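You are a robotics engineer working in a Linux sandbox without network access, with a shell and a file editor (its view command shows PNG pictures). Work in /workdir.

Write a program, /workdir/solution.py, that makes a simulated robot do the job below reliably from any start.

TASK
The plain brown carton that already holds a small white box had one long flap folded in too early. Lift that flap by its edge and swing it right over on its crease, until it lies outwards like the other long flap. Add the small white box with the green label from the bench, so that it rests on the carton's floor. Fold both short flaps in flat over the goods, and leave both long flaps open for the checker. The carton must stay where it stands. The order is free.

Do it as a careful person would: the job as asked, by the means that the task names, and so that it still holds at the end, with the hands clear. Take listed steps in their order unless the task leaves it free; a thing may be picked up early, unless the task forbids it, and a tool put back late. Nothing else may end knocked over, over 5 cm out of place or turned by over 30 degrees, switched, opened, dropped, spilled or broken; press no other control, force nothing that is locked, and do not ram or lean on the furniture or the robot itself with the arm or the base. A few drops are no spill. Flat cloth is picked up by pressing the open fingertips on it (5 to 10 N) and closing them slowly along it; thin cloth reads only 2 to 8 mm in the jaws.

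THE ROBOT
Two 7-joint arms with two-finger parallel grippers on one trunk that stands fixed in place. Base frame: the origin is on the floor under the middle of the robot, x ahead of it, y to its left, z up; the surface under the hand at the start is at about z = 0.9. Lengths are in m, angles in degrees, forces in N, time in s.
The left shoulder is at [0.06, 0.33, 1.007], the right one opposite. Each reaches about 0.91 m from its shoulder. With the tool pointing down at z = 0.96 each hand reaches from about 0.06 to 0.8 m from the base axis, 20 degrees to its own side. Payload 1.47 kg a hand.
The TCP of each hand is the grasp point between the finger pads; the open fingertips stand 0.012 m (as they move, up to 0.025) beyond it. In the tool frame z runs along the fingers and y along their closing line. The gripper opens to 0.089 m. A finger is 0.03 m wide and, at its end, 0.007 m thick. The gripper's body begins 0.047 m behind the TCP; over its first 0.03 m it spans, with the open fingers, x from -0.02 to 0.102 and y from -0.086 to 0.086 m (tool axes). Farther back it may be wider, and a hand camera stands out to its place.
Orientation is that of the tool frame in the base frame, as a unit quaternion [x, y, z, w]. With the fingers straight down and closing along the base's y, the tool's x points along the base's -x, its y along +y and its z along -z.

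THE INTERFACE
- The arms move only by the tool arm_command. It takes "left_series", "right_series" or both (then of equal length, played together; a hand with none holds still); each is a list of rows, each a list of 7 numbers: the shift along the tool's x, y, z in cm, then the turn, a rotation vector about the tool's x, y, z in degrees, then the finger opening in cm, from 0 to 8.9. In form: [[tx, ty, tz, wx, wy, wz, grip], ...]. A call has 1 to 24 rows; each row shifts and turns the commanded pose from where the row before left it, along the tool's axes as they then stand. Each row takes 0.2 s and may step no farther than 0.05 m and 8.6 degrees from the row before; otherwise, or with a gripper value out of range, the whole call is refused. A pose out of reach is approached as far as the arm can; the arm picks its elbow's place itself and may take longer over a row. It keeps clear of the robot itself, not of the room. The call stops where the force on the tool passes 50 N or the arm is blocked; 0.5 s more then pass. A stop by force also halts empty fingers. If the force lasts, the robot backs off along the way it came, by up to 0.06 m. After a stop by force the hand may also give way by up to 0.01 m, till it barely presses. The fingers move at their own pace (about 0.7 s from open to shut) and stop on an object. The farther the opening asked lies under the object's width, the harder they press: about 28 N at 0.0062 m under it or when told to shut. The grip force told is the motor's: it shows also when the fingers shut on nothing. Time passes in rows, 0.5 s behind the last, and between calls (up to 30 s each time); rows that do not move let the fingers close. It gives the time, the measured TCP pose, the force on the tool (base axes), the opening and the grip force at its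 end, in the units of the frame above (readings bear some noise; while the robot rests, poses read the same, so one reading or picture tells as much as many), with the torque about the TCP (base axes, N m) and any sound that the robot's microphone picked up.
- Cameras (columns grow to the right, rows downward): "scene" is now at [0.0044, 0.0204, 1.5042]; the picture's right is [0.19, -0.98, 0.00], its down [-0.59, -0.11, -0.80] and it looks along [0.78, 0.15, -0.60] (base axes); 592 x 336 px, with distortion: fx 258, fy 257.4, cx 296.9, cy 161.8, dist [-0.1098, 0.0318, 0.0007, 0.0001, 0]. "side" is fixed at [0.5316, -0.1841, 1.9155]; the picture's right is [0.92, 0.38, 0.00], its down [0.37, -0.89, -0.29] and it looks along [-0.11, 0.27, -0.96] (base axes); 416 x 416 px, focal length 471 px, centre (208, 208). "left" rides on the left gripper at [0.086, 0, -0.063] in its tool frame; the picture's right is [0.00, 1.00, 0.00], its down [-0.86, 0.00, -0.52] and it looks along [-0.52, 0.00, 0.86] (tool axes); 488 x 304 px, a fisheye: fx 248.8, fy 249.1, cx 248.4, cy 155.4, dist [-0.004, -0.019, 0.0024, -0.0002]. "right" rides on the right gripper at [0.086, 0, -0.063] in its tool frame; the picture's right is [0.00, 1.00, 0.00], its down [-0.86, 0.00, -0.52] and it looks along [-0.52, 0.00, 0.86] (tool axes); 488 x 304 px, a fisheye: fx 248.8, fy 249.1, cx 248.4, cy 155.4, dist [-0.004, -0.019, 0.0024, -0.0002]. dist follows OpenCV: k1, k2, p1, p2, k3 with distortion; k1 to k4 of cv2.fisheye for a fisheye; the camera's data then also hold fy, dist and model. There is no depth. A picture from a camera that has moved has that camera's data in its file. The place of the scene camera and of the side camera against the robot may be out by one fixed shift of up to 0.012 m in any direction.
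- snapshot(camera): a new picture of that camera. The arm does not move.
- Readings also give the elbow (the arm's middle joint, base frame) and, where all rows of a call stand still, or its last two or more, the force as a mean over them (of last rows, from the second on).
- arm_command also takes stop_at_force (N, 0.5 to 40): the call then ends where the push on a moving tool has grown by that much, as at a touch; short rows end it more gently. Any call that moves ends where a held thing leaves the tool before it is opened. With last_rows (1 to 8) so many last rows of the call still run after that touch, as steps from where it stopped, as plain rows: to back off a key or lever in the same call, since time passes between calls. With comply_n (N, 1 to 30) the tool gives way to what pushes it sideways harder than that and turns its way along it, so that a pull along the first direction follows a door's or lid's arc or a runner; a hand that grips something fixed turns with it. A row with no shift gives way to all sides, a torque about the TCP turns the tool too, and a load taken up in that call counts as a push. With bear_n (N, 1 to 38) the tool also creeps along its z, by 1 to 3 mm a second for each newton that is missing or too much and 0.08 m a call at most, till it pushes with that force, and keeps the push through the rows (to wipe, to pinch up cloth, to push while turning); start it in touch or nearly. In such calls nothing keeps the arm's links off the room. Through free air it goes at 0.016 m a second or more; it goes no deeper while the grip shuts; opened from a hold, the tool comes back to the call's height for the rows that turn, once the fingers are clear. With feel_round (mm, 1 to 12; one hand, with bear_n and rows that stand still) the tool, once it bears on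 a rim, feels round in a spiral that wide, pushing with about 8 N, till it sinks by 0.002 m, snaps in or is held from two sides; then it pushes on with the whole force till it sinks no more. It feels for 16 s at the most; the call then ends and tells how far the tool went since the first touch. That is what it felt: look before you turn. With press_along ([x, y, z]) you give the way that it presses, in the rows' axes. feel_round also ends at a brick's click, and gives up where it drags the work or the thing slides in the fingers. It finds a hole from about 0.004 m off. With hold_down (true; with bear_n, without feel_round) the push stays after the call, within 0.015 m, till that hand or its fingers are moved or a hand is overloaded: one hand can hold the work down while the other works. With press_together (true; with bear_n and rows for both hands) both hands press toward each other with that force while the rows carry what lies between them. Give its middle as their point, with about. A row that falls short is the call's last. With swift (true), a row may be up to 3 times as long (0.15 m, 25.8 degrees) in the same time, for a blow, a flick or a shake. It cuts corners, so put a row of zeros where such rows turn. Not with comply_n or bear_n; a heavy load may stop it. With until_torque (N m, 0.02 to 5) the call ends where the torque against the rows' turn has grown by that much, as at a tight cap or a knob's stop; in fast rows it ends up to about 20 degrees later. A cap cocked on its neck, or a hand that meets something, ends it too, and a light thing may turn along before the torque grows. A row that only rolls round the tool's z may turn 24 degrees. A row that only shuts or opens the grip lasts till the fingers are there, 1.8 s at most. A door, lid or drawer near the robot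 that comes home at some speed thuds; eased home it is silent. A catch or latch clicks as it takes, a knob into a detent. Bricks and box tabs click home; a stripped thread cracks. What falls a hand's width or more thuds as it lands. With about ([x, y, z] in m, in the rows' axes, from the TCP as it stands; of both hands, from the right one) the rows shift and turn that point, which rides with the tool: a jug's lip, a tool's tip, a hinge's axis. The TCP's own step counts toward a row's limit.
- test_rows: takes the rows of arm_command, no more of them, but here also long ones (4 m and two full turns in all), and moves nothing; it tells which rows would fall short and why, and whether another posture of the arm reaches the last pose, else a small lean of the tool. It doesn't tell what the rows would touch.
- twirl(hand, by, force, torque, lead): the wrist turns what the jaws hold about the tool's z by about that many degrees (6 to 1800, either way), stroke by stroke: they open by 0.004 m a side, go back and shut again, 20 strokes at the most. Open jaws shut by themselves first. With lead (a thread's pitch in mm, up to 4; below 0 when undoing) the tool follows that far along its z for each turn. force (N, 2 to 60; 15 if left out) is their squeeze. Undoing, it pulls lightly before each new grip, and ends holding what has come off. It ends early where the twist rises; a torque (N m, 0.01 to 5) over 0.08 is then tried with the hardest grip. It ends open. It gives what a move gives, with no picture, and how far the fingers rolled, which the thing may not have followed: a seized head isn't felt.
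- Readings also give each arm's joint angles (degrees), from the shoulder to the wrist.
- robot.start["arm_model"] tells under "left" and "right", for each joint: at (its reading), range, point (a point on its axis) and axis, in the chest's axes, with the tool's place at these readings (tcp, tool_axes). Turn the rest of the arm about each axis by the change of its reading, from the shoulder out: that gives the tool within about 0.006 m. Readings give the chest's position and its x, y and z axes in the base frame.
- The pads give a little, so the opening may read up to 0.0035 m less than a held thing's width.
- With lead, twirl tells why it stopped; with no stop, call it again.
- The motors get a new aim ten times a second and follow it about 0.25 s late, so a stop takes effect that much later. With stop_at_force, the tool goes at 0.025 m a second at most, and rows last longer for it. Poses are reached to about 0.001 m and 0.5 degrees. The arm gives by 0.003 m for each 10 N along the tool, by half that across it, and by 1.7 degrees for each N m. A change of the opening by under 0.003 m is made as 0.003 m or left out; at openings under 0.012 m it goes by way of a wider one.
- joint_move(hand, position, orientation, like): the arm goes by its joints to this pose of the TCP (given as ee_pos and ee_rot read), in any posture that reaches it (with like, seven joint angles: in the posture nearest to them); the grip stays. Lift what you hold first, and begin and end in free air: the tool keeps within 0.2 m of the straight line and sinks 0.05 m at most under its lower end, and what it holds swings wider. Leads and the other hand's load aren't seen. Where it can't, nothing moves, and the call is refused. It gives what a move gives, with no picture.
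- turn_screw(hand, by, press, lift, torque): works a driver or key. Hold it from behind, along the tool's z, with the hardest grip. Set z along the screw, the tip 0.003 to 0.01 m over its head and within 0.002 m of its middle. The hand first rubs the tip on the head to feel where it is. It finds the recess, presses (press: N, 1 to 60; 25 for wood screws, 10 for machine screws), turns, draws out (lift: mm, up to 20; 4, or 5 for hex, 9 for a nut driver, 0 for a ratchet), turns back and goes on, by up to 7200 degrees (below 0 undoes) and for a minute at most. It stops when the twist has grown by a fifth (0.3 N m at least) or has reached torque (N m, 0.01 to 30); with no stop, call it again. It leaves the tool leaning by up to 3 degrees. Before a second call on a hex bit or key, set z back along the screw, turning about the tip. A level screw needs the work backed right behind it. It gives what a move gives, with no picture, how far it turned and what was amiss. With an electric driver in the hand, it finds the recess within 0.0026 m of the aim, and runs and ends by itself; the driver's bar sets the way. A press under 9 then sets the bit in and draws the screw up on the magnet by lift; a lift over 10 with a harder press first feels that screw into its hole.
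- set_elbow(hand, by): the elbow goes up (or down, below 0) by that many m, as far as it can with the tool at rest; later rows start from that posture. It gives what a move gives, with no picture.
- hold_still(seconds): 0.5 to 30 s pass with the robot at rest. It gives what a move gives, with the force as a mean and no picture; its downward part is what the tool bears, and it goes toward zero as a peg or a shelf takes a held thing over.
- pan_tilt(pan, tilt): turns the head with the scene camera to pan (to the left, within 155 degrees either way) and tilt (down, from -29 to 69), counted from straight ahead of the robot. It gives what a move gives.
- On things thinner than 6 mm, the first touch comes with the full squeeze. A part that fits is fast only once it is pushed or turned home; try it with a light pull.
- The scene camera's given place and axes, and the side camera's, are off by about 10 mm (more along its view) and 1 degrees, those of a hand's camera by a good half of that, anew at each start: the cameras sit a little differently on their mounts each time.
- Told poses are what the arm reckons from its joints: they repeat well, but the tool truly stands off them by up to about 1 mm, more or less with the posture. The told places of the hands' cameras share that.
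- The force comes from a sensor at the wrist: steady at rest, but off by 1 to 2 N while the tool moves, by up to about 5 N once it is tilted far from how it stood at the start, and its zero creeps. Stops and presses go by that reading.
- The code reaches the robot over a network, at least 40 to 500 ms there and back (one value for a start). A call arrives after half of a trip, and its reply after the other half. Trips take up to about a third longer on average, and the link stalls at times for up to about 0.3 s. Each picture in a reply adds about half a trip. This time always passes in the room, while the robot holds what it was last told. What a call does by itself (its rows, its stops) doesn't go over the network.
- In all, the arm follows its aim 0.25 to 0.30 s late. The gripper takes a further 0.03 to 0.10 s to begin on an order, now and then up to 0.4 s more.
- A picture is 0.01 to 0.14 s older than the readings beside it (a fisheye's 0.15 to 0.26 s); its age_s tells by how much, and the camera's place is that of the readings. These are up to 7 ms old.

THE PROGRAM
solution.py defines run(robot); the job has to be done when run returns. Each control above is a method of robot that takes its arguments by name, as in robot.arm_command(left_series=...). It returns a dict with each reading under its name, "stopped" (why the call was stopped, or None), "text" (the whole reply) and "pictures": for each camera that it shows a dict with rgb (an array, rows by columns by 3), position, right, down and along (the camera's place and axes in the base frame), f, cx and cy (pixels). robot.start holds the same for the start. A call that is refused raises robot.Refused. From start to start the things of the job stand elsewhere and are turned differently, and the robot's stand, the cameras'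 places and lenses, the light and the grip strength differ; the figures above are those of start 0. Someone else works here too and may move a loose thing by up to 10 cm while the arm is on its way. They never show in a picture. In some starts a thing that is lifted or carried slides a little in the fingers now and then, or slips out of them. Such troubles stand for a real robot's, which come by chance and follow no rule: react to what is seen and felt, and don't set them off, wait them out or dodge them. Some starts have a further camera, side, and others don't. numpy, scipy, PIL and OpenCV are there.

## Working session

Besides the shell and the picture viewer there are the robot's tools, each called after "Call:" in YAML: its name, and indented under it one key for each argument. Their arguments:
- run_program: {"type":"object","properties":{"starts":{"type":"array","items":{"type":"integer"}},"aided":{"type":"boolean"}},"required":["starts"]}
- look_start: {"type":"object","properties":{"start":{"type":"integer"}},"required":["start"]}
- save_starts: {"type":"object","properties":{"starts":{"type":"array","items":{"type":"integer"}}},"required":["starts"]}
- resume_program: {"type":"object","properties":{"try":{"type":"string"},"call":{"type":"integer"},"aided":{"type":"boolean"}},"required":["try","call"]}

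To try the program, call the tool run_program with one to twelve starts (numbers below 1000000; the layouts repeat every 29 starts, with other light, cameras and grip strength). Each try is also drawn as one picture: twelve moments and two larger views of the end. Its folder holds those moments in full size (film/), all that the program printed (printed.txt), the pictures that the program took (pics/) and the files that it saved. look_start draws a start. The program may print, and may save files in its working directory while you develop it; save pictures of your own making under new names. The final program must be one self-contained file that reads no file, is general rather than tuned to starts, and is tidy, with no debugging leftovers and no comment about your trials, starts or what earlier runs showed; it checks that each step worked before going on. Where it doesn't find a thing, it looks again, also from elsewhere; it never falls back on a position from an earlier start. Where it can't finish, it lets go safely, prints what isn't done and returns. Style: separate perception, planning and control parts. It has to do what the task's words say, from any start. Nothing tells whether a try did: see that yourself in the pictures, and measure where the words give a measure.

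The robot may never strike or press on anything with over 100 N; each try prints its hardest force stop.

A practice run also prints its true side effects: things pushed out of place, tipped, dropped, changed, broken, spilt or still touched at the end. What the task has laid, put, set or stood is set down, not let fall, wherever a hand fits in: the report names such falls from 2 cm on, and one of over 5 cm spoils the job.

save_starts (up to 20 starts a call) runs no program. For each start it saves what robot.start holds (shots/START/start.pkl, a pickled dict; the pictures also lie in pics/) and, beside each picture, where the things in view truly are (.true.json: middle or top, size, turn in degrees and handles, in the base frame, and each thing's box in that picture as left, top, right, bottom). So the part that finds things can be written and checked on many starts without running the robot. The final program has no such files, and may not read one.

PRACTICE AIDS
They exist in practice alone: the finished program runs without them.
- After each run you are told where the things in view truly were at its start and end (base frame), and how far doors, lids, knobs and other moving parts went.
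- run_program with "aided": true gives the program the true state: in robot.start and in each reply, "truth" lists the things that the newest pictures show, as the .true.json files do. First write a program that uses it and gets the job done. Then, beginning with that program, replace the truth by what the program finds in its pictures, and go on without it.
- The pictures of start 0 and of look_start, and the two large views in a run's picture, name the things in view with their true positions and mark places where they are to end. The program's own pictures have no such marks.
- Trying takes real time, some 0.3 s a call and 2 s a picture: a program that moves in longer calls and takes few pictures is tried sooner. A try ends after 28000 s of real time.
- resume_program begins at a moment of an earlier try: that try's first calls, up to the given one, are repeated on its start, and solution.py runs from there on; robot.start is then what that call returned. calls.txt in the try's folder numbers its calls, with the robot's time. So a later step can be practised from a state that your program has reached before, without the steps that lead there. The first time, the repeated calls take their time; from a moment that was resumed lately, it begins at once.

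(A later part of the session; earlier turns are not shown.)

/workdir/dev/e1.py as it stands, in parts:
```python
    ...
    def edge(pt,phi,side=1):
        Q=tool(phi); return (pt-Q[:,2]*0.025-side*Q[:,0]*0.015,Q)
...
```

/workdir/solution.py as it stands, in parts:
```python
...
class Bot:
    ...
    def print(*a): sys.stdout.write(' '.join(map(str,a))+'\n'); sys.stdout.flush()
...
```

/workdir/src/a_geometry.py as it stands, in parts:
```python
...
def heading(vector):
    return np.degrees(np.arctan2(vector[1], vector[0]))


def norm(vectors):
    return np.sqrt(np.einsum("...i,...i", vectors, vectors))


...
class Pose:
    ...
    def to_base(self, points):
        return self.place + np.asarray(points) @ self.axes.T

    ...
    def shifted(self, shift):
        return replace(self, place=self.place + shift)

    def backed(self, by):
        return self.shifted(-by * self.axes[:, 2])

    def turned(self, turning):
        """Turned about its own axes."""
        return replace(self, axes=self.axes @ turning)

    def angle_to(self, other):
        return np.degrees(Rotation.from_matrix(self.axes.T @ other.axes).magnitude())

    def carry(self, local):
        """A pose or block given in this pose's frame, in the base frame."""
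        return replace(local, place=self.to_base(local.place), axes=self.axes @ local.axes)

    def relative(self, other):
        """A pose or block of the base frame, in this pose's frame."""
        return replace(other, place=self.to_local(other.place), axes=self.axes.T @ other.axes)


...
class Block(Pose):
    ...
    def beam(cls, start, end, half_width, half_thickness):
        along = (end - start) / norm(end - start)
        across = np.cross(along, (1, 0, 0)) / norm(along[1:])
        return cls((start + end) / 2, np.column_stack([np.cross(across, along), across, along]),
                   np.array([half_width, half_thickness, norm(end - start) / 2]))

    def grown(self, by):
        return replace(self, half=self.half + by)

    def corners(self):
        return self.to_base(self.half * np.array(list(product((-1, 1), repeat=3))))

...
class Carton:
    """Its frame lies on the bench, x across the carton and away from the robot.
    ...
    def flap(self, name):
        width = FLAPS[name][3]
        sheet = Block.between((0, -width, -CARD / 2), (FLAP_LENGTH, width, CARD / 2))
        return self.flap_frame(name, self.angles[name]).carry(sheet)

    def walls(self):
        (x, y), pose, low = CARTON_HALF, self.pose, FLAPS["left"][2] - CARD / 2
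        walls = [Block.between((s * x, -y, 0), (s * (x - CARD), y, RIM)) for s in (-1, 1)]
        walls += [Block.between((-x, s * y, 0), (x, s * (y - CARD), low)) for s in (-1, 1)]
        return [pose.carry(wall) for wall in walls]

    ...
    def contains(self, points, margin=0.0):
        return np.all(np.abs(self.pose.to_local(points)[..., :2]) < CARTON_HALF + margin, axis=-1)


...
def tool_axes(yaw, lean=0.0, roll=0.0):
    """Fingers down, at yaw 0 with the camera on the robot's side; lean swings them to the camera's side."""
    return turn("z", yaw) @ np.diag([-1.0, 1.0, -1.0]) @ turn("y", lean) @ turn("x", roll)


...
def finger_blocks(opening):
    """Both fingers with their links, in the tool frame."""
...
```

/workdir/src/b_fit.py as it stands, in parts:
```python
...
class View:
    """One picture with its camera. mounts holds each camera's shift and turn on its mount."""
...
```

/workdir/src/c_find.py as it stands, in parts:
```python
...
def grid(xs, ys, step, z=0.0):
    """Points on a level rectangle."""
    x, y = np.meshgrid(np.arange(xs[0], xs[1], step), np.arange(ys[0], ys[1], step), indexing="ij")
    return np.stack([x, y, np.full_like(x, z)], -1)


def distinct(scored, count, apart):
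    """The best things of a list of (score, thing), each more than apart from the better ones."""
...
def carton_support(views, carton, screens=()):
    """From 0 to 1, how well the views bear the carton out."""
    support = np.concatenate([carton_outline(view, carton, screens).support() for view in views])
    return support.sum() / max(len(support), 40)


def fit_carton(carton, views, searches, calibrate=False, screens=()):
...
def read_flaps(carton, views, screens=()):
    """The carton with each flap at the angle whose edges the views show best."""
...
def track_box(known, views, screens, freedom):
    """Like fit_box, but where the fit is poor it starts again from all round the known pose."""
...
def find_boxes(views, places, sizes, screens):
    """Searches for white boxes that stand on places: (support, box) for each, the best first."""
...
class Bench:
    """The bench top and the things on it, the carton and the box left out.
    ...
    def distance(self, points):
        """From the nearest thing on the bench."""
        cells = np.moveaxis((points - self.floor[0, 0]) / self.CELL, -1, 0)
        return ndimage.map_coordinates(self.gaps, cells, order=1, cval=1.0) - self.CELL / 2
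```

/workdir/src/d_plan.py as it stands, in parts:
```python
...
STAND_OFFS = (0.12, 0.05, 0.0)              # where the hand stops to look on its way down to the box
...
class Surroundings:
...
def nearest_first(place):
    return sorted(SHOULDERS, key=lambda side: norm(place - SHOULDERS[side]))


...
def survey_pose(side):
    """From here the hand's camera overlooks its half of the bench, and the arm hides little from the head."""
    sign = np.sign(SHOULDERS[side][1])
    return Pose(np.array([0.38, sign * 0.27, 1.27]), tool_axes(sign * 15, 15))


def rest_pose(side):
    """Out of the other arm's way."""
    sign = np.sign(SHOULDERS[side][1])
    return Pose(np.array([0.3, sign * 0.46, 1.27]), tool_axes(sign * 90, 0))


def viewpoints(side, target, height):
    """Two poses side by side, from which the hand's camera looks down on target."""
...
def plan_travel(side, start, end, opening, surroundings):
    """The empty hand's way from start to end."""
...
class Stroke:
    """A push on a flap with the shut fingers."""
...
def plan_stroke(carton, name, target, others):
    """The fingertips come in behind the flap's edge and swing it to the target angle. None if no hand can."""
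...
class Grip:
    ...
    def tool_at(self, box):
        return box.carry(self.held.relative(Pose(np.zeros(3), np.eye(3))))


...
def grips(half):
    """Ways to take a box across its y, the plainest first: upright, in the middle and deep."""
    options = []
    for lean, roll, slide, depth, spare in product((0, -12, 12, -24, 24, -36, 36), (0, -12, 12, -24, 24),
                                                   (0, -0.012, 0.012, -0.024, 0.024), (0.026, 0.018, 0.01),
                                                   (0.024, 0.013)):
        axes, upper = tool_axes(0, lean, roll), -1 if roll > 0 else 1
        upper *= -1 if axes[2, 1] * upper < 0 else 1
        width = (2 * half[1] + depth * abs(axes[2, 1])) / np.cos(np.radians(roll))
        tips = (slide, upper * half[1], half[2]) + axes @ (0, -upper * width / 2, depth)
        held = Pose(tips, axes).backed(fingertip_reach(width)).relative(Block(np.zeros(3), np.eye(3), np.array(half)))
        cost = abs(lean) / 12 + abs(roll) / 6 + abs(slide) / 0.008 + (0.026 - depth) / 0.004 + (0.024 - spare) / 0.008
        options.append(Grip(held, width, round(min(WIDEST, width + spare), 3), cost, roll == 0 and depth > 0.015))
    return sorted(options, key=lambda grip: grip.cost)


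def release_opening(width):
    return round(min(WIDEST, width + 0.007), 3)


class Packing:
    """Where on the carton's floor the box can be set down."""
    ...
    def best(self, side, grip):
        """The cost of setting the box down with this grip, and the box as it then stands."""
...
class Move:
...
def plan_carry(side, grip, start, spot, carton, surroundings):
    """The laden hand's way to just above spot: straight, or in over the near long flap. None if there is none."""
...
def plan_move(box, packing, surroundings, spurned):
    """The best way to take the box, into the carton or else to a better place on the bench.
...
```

```bash
cd /workdir; python3 - <<'E'
s=open('src/d_plan.py').read()
s=s.replace('''        axes, upper = tool_axes(0, lean, roll), -1 if roll > 0 else 1
        upper *= -1 if axes[2, 1] * upper < 0 else 1
''','''        axes = tool_axes(0, lean, roll)
        upper = 1 if axes[2, 1] > 0 else -1
''')
open('src/d_plan.py','w').write(s)
E
cat > src/e_control.py <<'E'


# ----------------------------------------------------------------------------- control

class Rig:
    """The robot's arms, head and cameras."""

    def __init__(self, robot):
        self.robot, self.readings = robot, robot.start
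        self.openings = {side: min(WIDEST, self.width(side)) for side in SHOULDERS}
        self.mounts = {name: np.zeros(6) for name in MOUNT_SPREAD}

    def tool(self, side):
        return Pose(np.array(self.readings[side + "_ee_pos"]),
                    Rotation.from_quat(self.readings[side + "_ee_rot"]).as_matrix())

    def width(self, side):
        return self.readings[side + "_width"]

    def command(self, side, moves, **options):
        rows = [[float(value) for value in (*move, 100 * self.openings[side])] for move in moves]
        self.readings = self.robot.arm_command(**{side + "_series": rows}, **options)

    def follow(self, side, path, step=0.035, **options):
        """Moves the hand through the poses of path, and tells whether it got to the last one unhindered."""
        poses = [self.tool(side)]
        for goal in path:
            start = poses[-1]
            spin = Rotation.from_matrix(start.axes.T @ goal.axes).as_rotvec()
            count = int(max(norm(goal.place - start.place) / step, start.angle_to(goal) / 7.5)) + 1
            poses += [start.shifted(share * (goal.place - start.place)).turned(Rotation.from_rotvec(share * spin).as_matrix())
                      for share in np.arange(1, count + 1) / count]
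        for first in range(1, len(poses), 24):
            part = [self.tool(side)] + poses[first:first + 24]
            steps = [before.relative(after) for before, after in zip(part, part[1:])]
            self.command(side, [(*100 * step.place, *Rotation.from_matrix(step.axes).as_rotvec(degrees=True))
                                for step in steps], **options)
            tool = self.tool(side)
            if self.readings["stopped"] or norm(tool.place - part[-1].place) > 0.008 or tool.angle_to(part[-1]) > 4:
                return False
        return True

    def feel(self, side, goal, step=0.004):
        """Moves slowly to goal and stops at a touch; tells whether it got there untouched."""
        return self.follow(side, [goal], step, stop_at_force=4.5)

    def set_opening(self, side, opening):
        if abs(opening - self.openings[side]) > 0.001:
            self.openings[side] = opening
            self.command(side, [np.zeros(6)])

    def unwind(self, side):
        """Turns the hand away from the nearer end of its last joint's range."""
        model = self.robot.start["arm_model"][side]
        way = -np.sign(model["at"][6] * np.dot(model["axis"][6], model["tool_axes"][2]))
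        self.command(side, [(0, 0, 0, 0, 0, 8 * way)] * 3)

    def aim_head(self, pan, tilt):
        self.readings = self.robot.pan_tilt(pan=pan, tilt=tilt)

    def hiding_blocks(self, camera):
        """The parts of the robot that may stand in a camera's way."""
        blocks = []
        for side, shoulder in SHOULDERS.items():
            tool = self.tool(side)
            if side == camera:
                blocks += [tool.carry(block).grown(0.004) for block in finger_blocks(self.width(side))]
            else:
                joints = [shoulder, np.array(self.readings[side + "_elbow"]), tool.to_base(WRIST), tool.place]
                blocks += [Block.beam(start, end, 0.06, 0.06) for start, end in zip(joints, joints[1:])]
        return blocks

    def look(self, *cameras):
        self.readings = self.robot.hold_still(seconds=0.5)
        return [View(camera, self.robot.snapshot(camera=camera)["pictures"][camera], self.mounts,
                     self.hiding_blocks(camera)) for camera in cameras]
E
cat > src/f_job.py <<'E'


# ----------------------------------------------------------------------------- the job

HEAD_AIMS = ((8, 45), (35, 50), (-25, 50))
FLAP_SETS = (dict(front=180, back=20, left=125, right=125), dict(front=20, back=180, left=125, right=125))


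class Setback(Exception):
    """A step that didn't work."""


class Job:
    def __init__(self, robot):
        self.rig = Rig(robot)
        self.carton = self.goods = self.box = self.bench = None
        self.views = []                     # those that show the carton as it now stands
        self.holder = None                  # the side that has the box in its fingers
        self.spurned = []

    # Moving about and looking

    def fixed_blocks(self):
        return (self.carton.blocks() if self.carton else []) + [self.goods] * (self.goods is not None)

    def surroundings(self):
        return Surroundings(self.fixed_blocks(), self.bench)

    def travel(self, side, goal):
        """Takes the empty hand to goal."""
        around = Surroundings(self.fixed_blocks() + [self.box] * (self.box is not None), self.bench)
        tool = self.rig.tool(side)
        if norm(tool.place - goal.place) > 0.002 or tool.angle_to(goal) > 1:
            if not self.rig.follow(side, plan_travel(side, tool, goal, self.rig.openings[side], around)[1:]):
                raise Setback(f"the {side} hand was held up on its way")

    def make_room_for(self, side):
        other = "left" if side == "right" else "right"
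        self.travel(other, rest_pose(other))

    def park(self):
        """Both hands go up and to their own sides, the one that is farther over first."""
        for side in sorted(SHOULDERS, key=lambda side: self.rig.tool(side).place[1] * SHOULDERS[side][1]):
            self.travel(side, survey_pose(side))

    def survey(self, aim=HEAD_AIMS[0]):
        self.park()
        self.rig.aim_head(*aim)
        return self.rig.look("scene", "left", "right")

    def look_down_on(self, target, height, side=None):
        side = side or nearest_first(target)[0]
        self.make_room_for(side)
        views = []
        for pose in viewpoints(side, target, height):
            self.travel(side, pose)
            views += self.rig.look(side)
        return views

    # The carton

    def find_carton(self):
        """Finds the carton, and from it how the cameras sit on their mounts."""
        for side in SHOULDERS:
            self.rig.unwind(side)
        for aim in HEAD_AIMS:
            views = self.survey(aim)
            support, carton = find_carton(views, FLAP_SETS)
            if support < POSSIBLE:
                continue
            for side in nearest_first(carton.place)[::-1]:
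                views += self.look_down_on(carton.place, 0.42, side)
            carton = fit_carton(carton, views, WIDE_SEARCH, calibrate=True)
            if carton_support(views, carton) > LIKELY:
                self.carton, self.views, self.bench = carton, views, Bench(views, carton)
                return
        raise Setback("the carton wasn't found")

    def check_carton(self):
        """Looks at the carton anew, from above and from the sides."""
        views = self.look_down_on(self.carton.place, 0.42) + self.survey()
        carton = fit_carton(read_flaps(self.carton, views), views, NEAR_SEARCH)
        if carton_support(views, carton) < LIKELY:
            raise Setback("the carton doesn't look as it should")
        self.carton, self.views = carton, views

    def swing(self, name, target):
        """Swings one flap on its crease, with the shut fingers behind its edge."""
        others = [self.carton.flap(other) for other in FLAPS if other != name] + self.carton.walls()
        things = [block for block in (self.goods, self.box) if block is not None]
        stroke = plan_stroke(self.carton, name, target, Surroundings(others + things, self.bench))
        if stroke is None:
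            raise Setback(f"no hand gets at the {name} flap")
        side = stroke.side
        self.make_room_for(side)
        self.rig.set_opening(side, 0.0)
        self.travel(side, stroke.entry)
        if self.rig.feel(side, stroke.swing[0]) and self.rig.follow(side, stroke.swing[1:], 0.01):
            self.rig.feel(side, stroke.end, 0.0015)
            self.carton = replace(self.carton, angles={**self.carton.angles, name: max(target, 0)})
        self.rig.follow(side, [self.rig.tool(side).backed(0.04)], 0.015)

    def set_flaps(self, names, angle, tolerance):
        """Swings those of the flaps that don't lie at angle, until pictures show that they do."""
        for attempt in range(4):
            wrong = [name for name in names if abs(self.carton.angles[name] - max(angle, 0)) > tolerance]
            if not wrong:
                return
            if attempt < 3:
                for name in wrong:
                    self.swing(name, angle)
                self.check_carton()
        raise Setback(f"the {' and '.join(wrong)} flap won't lie as it should")

    def open_long_flaps(self):
        self.set_flaps(LONG_FLAPS, 180.5, 12)

    def fold_short_flaps(self):
        """They are pushed a little past flat, till their stop is felt."""
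        self.set_flaps(SHORT_FLAPS, -4, 6)

    def find_goods(self):
        floor = self.carton.pose.to_base(grid((-0.05, 0.05), (-0.09, 0.09), 0.008, CARD).reshape(-1, 3))
        views = self.views
        for side in nearest_first(self.carton.place):
            found = find_boxes(views, floor, [GOODS_SIZE], self.carton.blocks())
            if found and found[0][0] > LIKELY:
                self.goods = found[0][1]
                return
            views = self.look_down_on(self.carton.place, 0.34, side)
        raise Setback("the box that the carton should hold wasn't found")

    # The box

    def resting_places(self, middle, radius):
        """Where a box may stand: on the bench, on the carton's floor or on the goods."""
        places = grid(middle[0] + np.array([-radius, radius]), middle[1] + np.array([-radius, radius]),
                      0.008, BENCH_Z).reshape(-1, 3)
        places[self.carton.contains(places), 2] += CARD
        places[self.goods.distance(places + 0.01 * UP) < 0, 2] += 2 * self.goods.half[2]
        return places

    def inspect(self, place):
        """Looks closely round a place. If the box shows there, notes it and what stands round it."""
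        views = self.look_down_on(place, 0.33)
        screens = self.fixed_blocks()
        found = find_boxes(views, self.resting_places(place, 0.15), BOX_STANCES, screens)
        if found and found[0][0] < SURE:
            tilted = max((track_box(box, views, screens, LOOSE) for _, box in found[:3]), key=lambda pair: pair[0])
            found = [tilted] if tilted[0] > found[0][0] + 0.1 else found
        if not found or found[0][0] < LIKELY:
            return False
        self.box = found[0][1]
        self.bench = Bench(self.views + views, self.carton, self.box)
        return True

    def seek_box(self):
        """Looks where the box was last seen, then all over the bench, then from elsewhere."""
        if self.box is not None and self.inspect(self.box.place):
            return
        for aim in HEAD_AIMS:
            views = self.views if self.box is None and aim == HEAD_AIMS[0] else self.survey(aim)
            places = grid((0.15, 0.75), (-0.6, 0.7), 0.01, BENCH_Z).reshape(-1, 3)
            found = find_boxes(views, places[~self.carton.contains(places)], BOX_STANCES, self.fixed_blocks())
            if any(self.inspect(box.place) for box in distinct([pair for pair in found if pair[0] > POSSIBLE], 3, 0.1)):
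                return
        if not any(self.inspect(np.array([x, y, BENCH_Z])) for x, y in product((0.35, 0.55), (0.4, 0.15, -0.1, -0.35))):
            raise Setback("the box to add wasn't found")

    def box_is_packed(self):
        lowest = np.sort(self.box.corners()[:, 2])[:4]
        return self.carton.contains(self.box.corners()).all() and np.all(lowest < BENCH_Z + CARD + 0.006)

    def take_box(self, move):
        """Goes down to the box in stages, making sure at each that it is still there, and grips it."""
        side, grip, box = move.side, move.grip, move.box
        self.make_room_for(side)
        self.rig.set_opening(side, grip.opening)
        self.travel(side, grip.tool_at(box).backed(STAND_OFFS[0]))
        for stand_off in STAND_OFFS:
            goal = grip.tool_at(box).backed(stand_off)
            untouched = stand_off == STAND_OFFS[0] or self.rig.feel(side, goal)
            support, seen = track_box(box, self.rig.look(side), self.fixed_blocks(), STANDING)
            moved = support < LIKELY or norm(seen.place - box.place) > 0.008 or seen.angle_to(box) > 6
            if moved or not untouched:
                self.spurned += [] if moved else [grip.tool_at(move.box)]
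                self.rig.follow(side, [goal.backed(STAND_OFFS[0] - stand_off)], 0.015)
                raise Setback("the box was moved" if moved else "the hand met something beside the box")
            box = seen
        self.holder = side
        self.rig.set_opening(side, 2 * box.half[1] - 0.012)
        self.rig.follow(side, [self.rig.tool(side).shifted(0.012 * UP)], 0.006)
        return replace(grip, held=goal.relative(box))

    def check_hold(self, grip):
        """The grip as it is now: the box may have slid in the fingers."""
        side = self.holder
        views, tool = self.rig.look(side), self.rig.tool(side)
        self.box = tool.carry(grip.held)
        if not 2 * self.box.half[1] - 0.006 < self.rig.width(side) < grip.width + 0.008:
            raise Setback("the box isn't held")
        support, box = track_box(self.box, views, [], HELD if grip.square else LOOSE)
        return replace(grip, held=tool.relative(box)) if support > LIKELY else grip

    def put_box(self, grip, packing, relay):
        """Carries the box to the carton, or to the relay's spot, and lowers it till it rests."""
        side = self.holder
        for _ in range(6):
            grip, tool = self.check_hold(grip), self.rig.tool(side)
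            spot = packing.best(side, grip)[1] if relay is None else relay
            path = spot and plan_carry(side, grip, tool, spot, self.carton, self.surroundings())
            if not path:
                raise Setback("there is no way for the box as it is held")
            above = next(index for index, pose in enumerate(path) if norm((pose.place - path[-1].place)[:2]) < 0.001)
            if norm((tool.place - path[-1].place)[:2]) > 0.02 or tool.angle_to(path[-1]) > 20:
                self.rig.follow(side, path[1:above + 1], 0.025)
                continue
            if self.rig.follow(side, path[1:], 0.005, stop_at_force=4.5):
                self.rig.feel(side, path[-1].shifted(-0.023 * UP), 0.0015)
            grip = self.check_hold(grip)
            self.box = self.rig.tool(side).carry(grip.held)
            if self.box.corners()[:, 2].min() < spot.place[2] - spot.half[2] + 0.006:
                return
            self.rig.follow(side, [self.rig.tool(side).shifted(0.02 * UP)], 0.01)
        raise Setback("the box can't be set down")

    def let_go(self):
        """Lowers a held box till it is borne, opens the fingers and lifts them clear."""
        side, self.holder = self.holder, None
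        if side is None:
            return
        tool = self.rig.tool(side)
        drop = self.box.corners()[:, 2].min() - BENCH_Z
        if self.rig.width(side) > self.rig.openings[side] + 0.005 and drop > CARD + 0.006:
            self.rig.feel(side, tool.shifted(-(drop + 0.005) * UP), 0.002)
        self.rig.set_opening(side, release_opening(self.rig.width(side) + 0.001))
        tool = self.rig.tool(side)
        out = np.cross(tool.axes[:, 1], np.cross(UP, tool.axes[:, 1]))
        self.rig.follow(side, [tool.shifted(0.05 * out)], 0.005, stop_at_force=8)

    def add_box(self):
        self.find_goods()
        for _ in range(10):
            self.seek_box()
            if self.box_is_packed():
                return
            packing = Packing(self.carton, self.surroundings(), self.box.half)
            move = plan_move(self.box, packing, self.surroundings(), self.spurned)
            if move is None:
                raise Setback("no hand gets at the box")
            try:
                self.put_box(self.take_box(move), packing, move.relay)
            except Setback as setback:
                print(f"Trying again: {setback}.")
            self.let_go()
        raise Setback("the box won't go in")


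def run(robot):
    job = Job(robot)
    steps = [("finding the carton", job.find_carton), ("opening the long flap", job.open_long_flaps),
             ("adding the box", job.add_box), ("folding in the short flaps", job.fold_short_flaps)]
    try:
        while steps:
            steps[0][1]()
            steps.pop(0)
        print("Done.")
    except (Setback, robot.Refused) as setback:
        print(f"Not done: {', '.join(name for name, _ in steps)} ({setback}).")
        job.let_go()
        job.park()
E
cat > dev/wrap.py <<'E'


# ============ DEV WRAPPER ============
import pickle as _pk, time as _time, sys as _sys, traceback as _tb
_run = run
_OUT = None
def _say(*a):
    _OUT.write(' '.join(str(x) for x in a) + '\n'); _OUT.flush()
class _Rec:
    def __init__(s, robot):
        s._r = robot; s.start = robot.start; s.Refused = robot.Refused; s.log = [('start', None, robot.start)]; s.truth = {}; s.t = 0; s.note(robot.start)
    def note(s, rep):
        for t in rep.get('truth') or []: s.truth[t['name']] = t
        s.t = rep.get('t', s.t)
    def __getattr__(s, name):
        f = getattr(s._r, name)
        def call(**kw):
            rep = f(**kw); s.log.append((name, kw, rep)); s.note(rep)
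            if name == 'arm_command':
                side = 'left' if 'left_series' in kw else 'right'
                snd = [l for l in rep['text'].split('\n') if 'sound' in l.lower() or 'heard' in l.lower()]
                if rep['stopped'] or snd: _say('      #%d STOP' % (len(s.log) - 1), side, (rep['stopped'] or '')[:70], rep[side + '_ee_pos'], rep[side + '_force'], rep[side + '_width'], snd)
            return rep
        return call
def _d(x):
    if isinstance(x, Block):
        return 'Box(%s y%.0f tilt%.0f h%.0f)' % (x.place.round(4).tolist(), heading(x.axes[:, 0]), np.degrees(np.arccos(min(1, abs(x.axes[2, 2])))), x.half[2] * 2000)
    if isinstance(x, Pose): return 'P(%s y%.0f z%s)' % (x.place.round(3).tolist(), heading(-x.axes[:, 0]), x.axes[:, 2].round(2).tolist())
    if isinstance(x, Carton): return 'Carton(%s %.1f %s)' % (x.place[:2].round(4).tolist(), x.yaw, [round(float(v), 1) for v in x.angles.values()])
    if isinstance(x, Grip): return 'Grip(%s z%s o%.3f c%.1f)' % (x.held.place.round(4).tolist(), x.held.axes[2].round(2).tolist(), x.opening, x.cost)
    if isinstance(x, Move): return 'Move(%s %s %s relay=%s)' % (x.side, _d(x.grip), _d(x.grip.tool_at(x.box)), _d(x.relay))
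    if isinstance(x, Stroke): return 'Stroke(%s %s)' % (x.side, _d(x.entry))
    if isinstance(x, (tuple, list)): return '[' + ', '.join(_d(v) for v in x[:3]) + ('..%d' % len(x) if len(x) > 3 else '') + ']'
    if isinstance(x, (float, np.floating)): return '%.3f' % x
    if isinstance(x, np.ndarray): return str(x.round(3).tolist())
    return str(x) if isinstance(x, (str, bool, int, type(None), np.bool_)) else type(x).__name__
def _trace(rec):
    G = globals(); depth = [0]
    def wrap(owner, name, args=False, result=True):
        f = owner[name] if isinstance(owner, dict) else getattr(owner, name)
        def g(*a, **k):
            t = _time.process_time()
            if args: _say('  ' * depth[0] + '#%d t%.0f > %s' % (len(rec.log) - 1, rec.t, name), *[_d(x) for x in a[1:]])
            depth[0] += 1
            try: r = f(*a, **k)
            except Setback as e:
                _say('  ' * depth[0] + '!! %s: %s' % (name, e)); raise
            finally: depth[0] -= 1
            if result and not (name == 'follow' and r):
                extra = ''
                if name in ('track_box', 'find_boxes', 'check_hold') and 'box of cable clips' in rec.truth:
                    t_ = rec.truth['box of cable clips']; extra = '  TRUE %s y%s tilt%s' % (t_['centre'], t_['yaw'], t_['tilt'])
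                if name == 'follow': extra = _d(a[0].tool(a[1])) + ' wanted ' + _d(a[2][-1])
                _say('  ' * depth[0] + '#%d %s -> %s (%.1fs)%s' % (len(rec.log) - 1, name, _d(r), _time.process_time() - t, extra))
            return r
        if isinstance(owner, dict): owner[name] = g
        else: setattr(owner, name, g)
    for n in ('find_carton', 'carton_support', 'find_boxes', 'track_box', 'plan_move', 'plan_stroke', 'plan_carry', 'read_flaps'): wrap(G, n)
    fc = G['fit_carton']
    def fc2(c, v, *a, **k):
        r = fc(c, v, *a, **k)
        if len(v) > 3: _say('  ' * depth[0] + 'fit_carton', _d(r))
        return r
    G['fit_carton'] = fc2
    for n in ('swing', 'inspect', 'take_box', 'put_box', 'let_go', 'check_carton', 'seek_box'): wrap(Job, n, True, False)
    wrap(Job, 'check_hold'); wrap(Rig, 'follow')
def run(robot, save=True):
    global _OUT
    _OUT = open('out.txt', 'w') if save else _sys.stdout
    rec = _Rec(robot); _trace(rec)
    try: _run(rec)
    except Exception:
        _say(_tb.format_exc()); raise
    finally:
        _say('end t', rec.t, 'calls', len(rec.log), 'cpu %.0f' % _time.process_time())
        if save: _pk.dump(rec.log, open('log.pkl', 'wb'))
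E
cat > build.sh <<'E'
#!/bin/sh
cd /workdir
if [ "$1" = final ]; then cat src/*.py > solution.py; else cat src/*.py dev/wrap.py > solution.py; fi
python3 -c "import ast;ast.parse(open('/workdir/solution.py').read())"
E
chmod +x build.sh; ./build.sh; wc -l solution.py; python3 -c "
import pickle
d=pickle.load(open('/workdir/shots/0/start.pkl','rb'))['arm_model']
print(d['left']['tool_axes'])"
```

```text
1354 solution.py
[[-1.0, 0.0003, 0.0017], [0.0003, 1.0, 0.0005], [-0.0017, 0.0005, -1.0]]
```

Call:
run_program:
  starts: [0]
  aided: true

```text
start 0: the program ran to its end; ended at 229 s after 110 calls; force stops 0; side effects: none; picture: runs/007_start0/film.png
truly, at the start (base frame, m): order box long back flap middle [0.576, -0.08, 1.023], turned to 21.6 degrees (shut 0.0, open 190.0); box of cable clips middle [0.317, 0.426, 0.925], turned 129.0 degrees; order box inside top [0.53, -0.08, 0.904], turned -90.0 degrees; order box short left flap middle [0.53, 0.061, 1.036], turned to 125.0 degrees (shut 0.0, open 190.0); order box short right flap middle [0.53, -0.221, 1.036], turned to 125.0 degrees (shut 0.0, open 190.0); order box long front flap middle [0.407, -0.08, 1.007], turned to 180.5 degrees (shut 0.0, open 190.0); box of wood screws middle [0.53, -0.14, 0.934], turned -90.0 degrees; order box middle [0.53, -0.08, 0.953], turned -90.0 degrees; tape gun middle [0.638, -0.386, 0.933], turned -112.0 degrees
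truly, at the end (base frame, m): order box long back flap middle [0.654, -0.081, 1.005], turned to 184.6 degrees (shut 0.0, open 190.0); box of cable clips middle [0.531, -0.03, 0.929], turned 120.0 degrees; order box inside top [0.53, -0.081, 0.904], turned -90.0 degrees; order box short left flap middle [0.53, -0.004, 1.003], turned to 0.0 degrees (shut 0.0, open 190.0); order box short right flap middle [0.53, -0.159, 1.003], turned to -0.0 degrees (shut 0.0, open 190.0); order box long front flap middle [0.407, -0.081, 1.005], turned to 184.7 degrees (shut 0.0, open 190.0); staple gun lever middle [0.548, 0.456, 1.032], turned to -0.0 degrees (shut 0.0, open 22.0); staple gun magazine slider middle [0.529, 0.334, 0.916], slid to 0.0 (shut 0.0, open 0.09); box of wood screws middle [0.53, -0.141, 0.934], turned -90.0 degrees; staple gun middle [0.545, 0.436, 0.961], turned -99.0 degrees; order box middle [0.53, -0.081, 0.953], turned -90.0 degrees; stretch film dispenser middle [0.669, 0.263, 0.936], turned -52.0 degrees; tape gun middle [0.638, -0.386, 0.933], turned -112.0 degrees
truly, parts that move: order box long back flap turns from 0 (shut) to 190 (open) degrees: 21.6 at the start, 21.6 to 184.6 on the way, 184.6 at the end; order box short left flap turns from 0 (shut) to 190 (open) degrees: 125 at the start, -0 to 125.1 on the way, 0 at the end; order box short right flap turns from 0 (shut) to 190 (open) degrees: 125 at the start, -0 to 125.1 on the way, -0 at the end; order box long front flap turns from 0 (shut) to 190 (open) degrees: 180.5 at the start, 180.5 to 184.7 on the way, 184.7 at the end; staple gun lever turns from 0 (shut) to 22 (open) degrees: -0 at the start, -0 to -0 on the way, -0 at the end; staple gun magazine slider slides from 0 (shut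) to 90 (open) mm: 0 at the start, 0 to 0 on the way, 0 at the end; tape gun tape roll turns from 0 (shut) to 360 (open) degrees: 0.1 at the start, 0.1 to 0.1 on the way, 0.1 at the end; tape gun pressure roller turns from 0 (shut) to 360 (open) degrees: -0 at the start, -0 to -0 on the way, -0 at the end
Done.
```

```bash
cd /workdir; cat runs/007_start0/out.txt; ls runs/007_start0; du -sh runs/007_start0
```

```text
  #9 carton_support -> 0.889 (0.0s)
  #9 carton_support -> 0.633 (0.0s)
  #9 carton_support -> 0.318 (0.0s)
  #9 carton_support -> 0.889 (0.0s)
#9 find_carton -> [0.889, Carton([0.5223, -0.0881] -0.2 [180.3, 21.3, 125.7, 123.4])] (2.7s)
fit_carton Carton([0.5293, -0.0801] 0.1 [181.1, 20.7, 125.3, 123.2])
#23 carton_support -> 0.895 (0.0s)
#23 t37 > swing back 180.500
  #23 plan_stroke -> Stroke(right P([0.473, -0.08, 1.055] y-180 z[0.71, 0.0, -0.71])) (0.0s)
#31 t56 > check_carton
  #44 read_flaps -> Carton([0.5293, -0.0801] 0.1 [181.1, 180.5, 125.3, 123.2]) (2.7s)
  fit_carton Carton([0.5294, -0.0799] 0.1 [181.4, 181.4, 123.6, 123.6])
  #44 carton_support -> 0.893 (0.0s)
#44 find_boxes -> [[0.787, Box([0.5303, -0.1398, 0.934] y91 tilt0 h60)], [0.783, Box([0.5303, -0.1398, 0.934] y91 tilt0 h60)], [0.783, Box([0.5303, -0.1398, 0.934] y91 tilt0 h60)]] (0.6s)  TRUE [0.317, 0.426, 0.925] y129.0 tilt0
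#44 t73 > seek_box
  #44 find_boxes -> [[0.810, Box([0.3156, 0.4233, 0.925] y130 tilt0 h50)], [0.810, Box([0.3156, 0.4234, 0.925] y130 tilt0 h50)], [0.810, Box([0.3156, 0.4233, 0.925] y130 tilt0 h50)]..21] (5.2s)  TRUE [0.317, 0.426, 0.925] y129.0 tilt0
  #44 t73 > inspect [0.316, 0.423, 0.925]
    #52 find_boxes -> [[0.849, Box([0.3162, 0.4245, 0.925] y130 tilt0 h50)], [0.849, Box([0.3162, 0.4246, 0.925] y130 tilt0 h50)], [0.642, Box([0.3126, 0.4207, 0.9325] y129 tilt0 h65)]..21] (1.5s)  TRUE [0.317, 0.426, 0.925] y129.0 tilt0
#52 plan_move -> Move(left Grip([0.0, 0.0, 0.0187] z[0.0, 0.0, -1.0] o0.089 c0.0) P([0.316, 0.425, 0.944] y130 z[0.0, 0.0, -1.0]) relay=None) (4.8s)
#52 t96 > take_box Move(left Grip([0.0, 0.0, 0.0187] z[0.0, 0.0, -1.0] o0.089 c0.0) P([0.316, 0.425, 0.944] y130 z[0.0, 0.0, -1.0]) relay=None)
  #55 track_box -> [0.934, Box([0.3164, 0.4246, 0.925] y130 tilt0 h50)] (0.0s)  TRUE [0.317, 0.426, 0.925] y129.0 tilt0
  #58 track_box -> [0.919, Box([0.3159, 0.4249, 0.925] y130 tilt0 h50)] (0.1s)  TRUE [0.317, 0.426, 0.925] y129.0 tilt0
  #61 track_box -> [0.942, Box([0.3162, 0.4251, 0.925] y129 tilt0 h50)] (0.0s)  TRUE [0.317, 0.426, 0.925] y129.0 tilt0
#63 t122 > put_box Grip([-0.0, -0.0004, 0.0187] z[0.0, 0.0, -1.0] o0.089 c0.0) Packing None
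    #65 track_box -> [0.888, Box([0.3153, 0.4248, 0.9355] y129 tilt1 h50)] (0.0s)  TRUE [0.317, 0.425, 0.937] y130.0 tilt0
  #65 check_hold -> Grip([-0.0004, 0.0008, 0.0208] z[-0.02, -0.0, -1.0] o0.089 c0.0) (0.1s)  TRUE [0.317, 0.425, 0.937] y130.0 tilt0
  #65 plan_carry -> [P([0.316, 0.425, 0.956] y130 z[0.0, -0.0, -1.0]), P([0.316, 0.425, 0.965] y130 z[0.0, -0.0, -1.0]), P([0.317, 0.4, 0.965] y129 z[0.0, -0.0, -1.0])..31] (0.5s)
    #69 track_box -> [0.963, Box([0.5302, -0.0246, 1.0529] y121 tilt1 h50)] (0.1s)  TRUE [0.531, -0.025, 1.054] y121.0 tilt1
  #69 check_hold -> Grip([-0.0, 0.0004, 0.0204] z[-0.01, 0.0, -1.0] o0.089 c0.0) (0.1s)  TRUE [0.531, -0.025, 1.054] y121.0 tilt1
  #69 plan_carry -> [P([0.53, -0.024, 1.073] y121 z[0.01, -0.02, -1.0]), P([0.53, -0.024, 1.073] y121 z[0.01, -0.02, -1.0]), P([0.53, -0.025, 1.073] y120 z[0.01, -0.01, -1.0])..7] (0.1s)
      #72 STOP left stopped in row 15 (left hand): the force on the tool changed by as muc [0.5297, -0.0263, 0.9489] [-0.2, 0.2, 0.2] 0.0639 []
  #72 follow -> False (0.0s)P([0.53, -0.026, 0.949] y120 z[0.0, -0.01, -1.0]) wanted P([0.53, -0.026, 0.941] y120 z[0.0, -0.01, -1.0])
    #74 track_box -> [0.806, Box([0.5291, -0.0257, 0.9282] y120 tilt0 h50)] (0.0s)  TRUE [0.53, -0.027, 0.929] y120.0 tilt1
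  #74 check_hold -> Grip([-0.0009, 0.0002, 0.0207] z[-0.01, 0.0, -1.0] o0.089 c0.0) (0.1s)  TRUE [0.53, -0.027, 0.929] y120.0 tilt1
#74 t145 > let_go
#76 t149 > seek_box
  #76 t149 > inspect [0.529, -0.026, 0.928]
    #84 find_boxes -> [[0.823, Box([0.5301, -0.0263, 0.929] y120 tilt0 h50)], [0.823, Box([0.5302, -0.0263, 0.929] y120 tilt0 h50)], [0.822, Box([0.5301, -0.0263, 0.929] y120 tilt0 h50)]..12] (1.0s)  TRUE [0.531, -0.027, 0.929] y120.0 tilt0
#84 t167 > swing left -4
  #84 plan_stroke -> Stroke(left P([0.529, 0.107, 1.135] y-180 z[0.0, 0.0, -1.0])) (0.0s)
      #90 STOP left stopped in row 8 (left hand): the force on the tool changed by as much [0.5298, -0.021, 1.0285] [0.2, 0.0, 0.4] 0.0 ['heard: thud']
  #90 follow -> False (0.0s)P([0.53, -0.021, 1.028] y-180 z[-0.0, -0.01, -1.0]) wanted P([0.529, -0.022, 1.025] y-180 z[0.0, 0.0, -1.0])
#91 t191 > swing right -4
  #91 plan_stroke -> Stroke(right P([0.53, -0.267, 1.135] y-180 z[0.0, 0.0, -1.0])) (0.0s)
      #96 STOP right stopped in row 8 (right hand): the force on the tool changed by as muc [0.5297, -0.1404, 1.0292] [-0.3, -0.4, 0.4] 0.0 ['heard: thud']
  #96 follow -> False (0.0s)P([0.53, -0.14, 1.029] y-180 z[0.0, -0.0, -1.0]) wanted P([0.53, -0.138, 1.025] y-180 z[0.0, 0.0, -1.0])
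#97 t211 > check_carton
  #110 read_flaps -> Carton([0.5294, -0.0799] 0.1 [186.0, 186.0, 0.0, 0.0]) (3.3s)
  fit_carton Carton([0.5299, -0.0813] 0.2 [185.2, 185.3, -0.3, -0.9])
  #110 carton_support -> 0.888 (0.0s)
end t 228.2 calls 111 cpu 30
calls.txt
film
film.png
log.pkl
out.txt
pics
printed.txt
solution.py
26M	runs/007_start0
```

View /workdir/runs/007_start0/film.png

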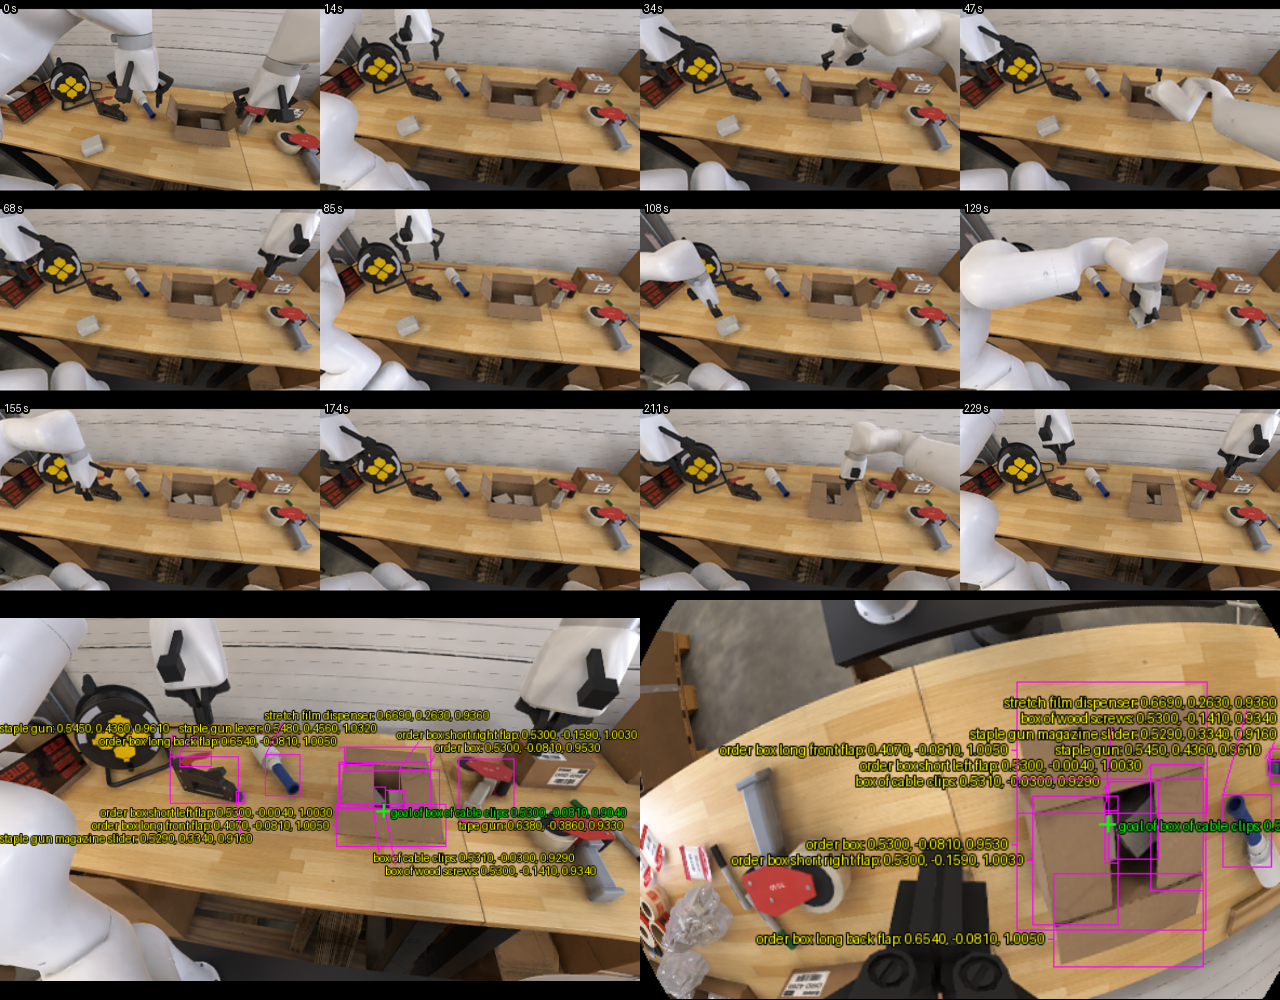

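```bash
cd /workdir; python3 - <<'E'
s=open('src/f_job.py').read()
s=s.replace('''        """They are pushed a little past flat, till their stop is felt."""
        self.set_flaps(SHORT_FLAPS, -4, 6)''','''        self.set_flaps(SHORT_FLAPS, 1.5, 5)''')
s=s.replace("name: max(target, 0)}","name: target}").replace("max(angle, 0))","angle)")
open('src/f_job.py','w').write(s)
E
./build.sh
```

```text
(no output)
```

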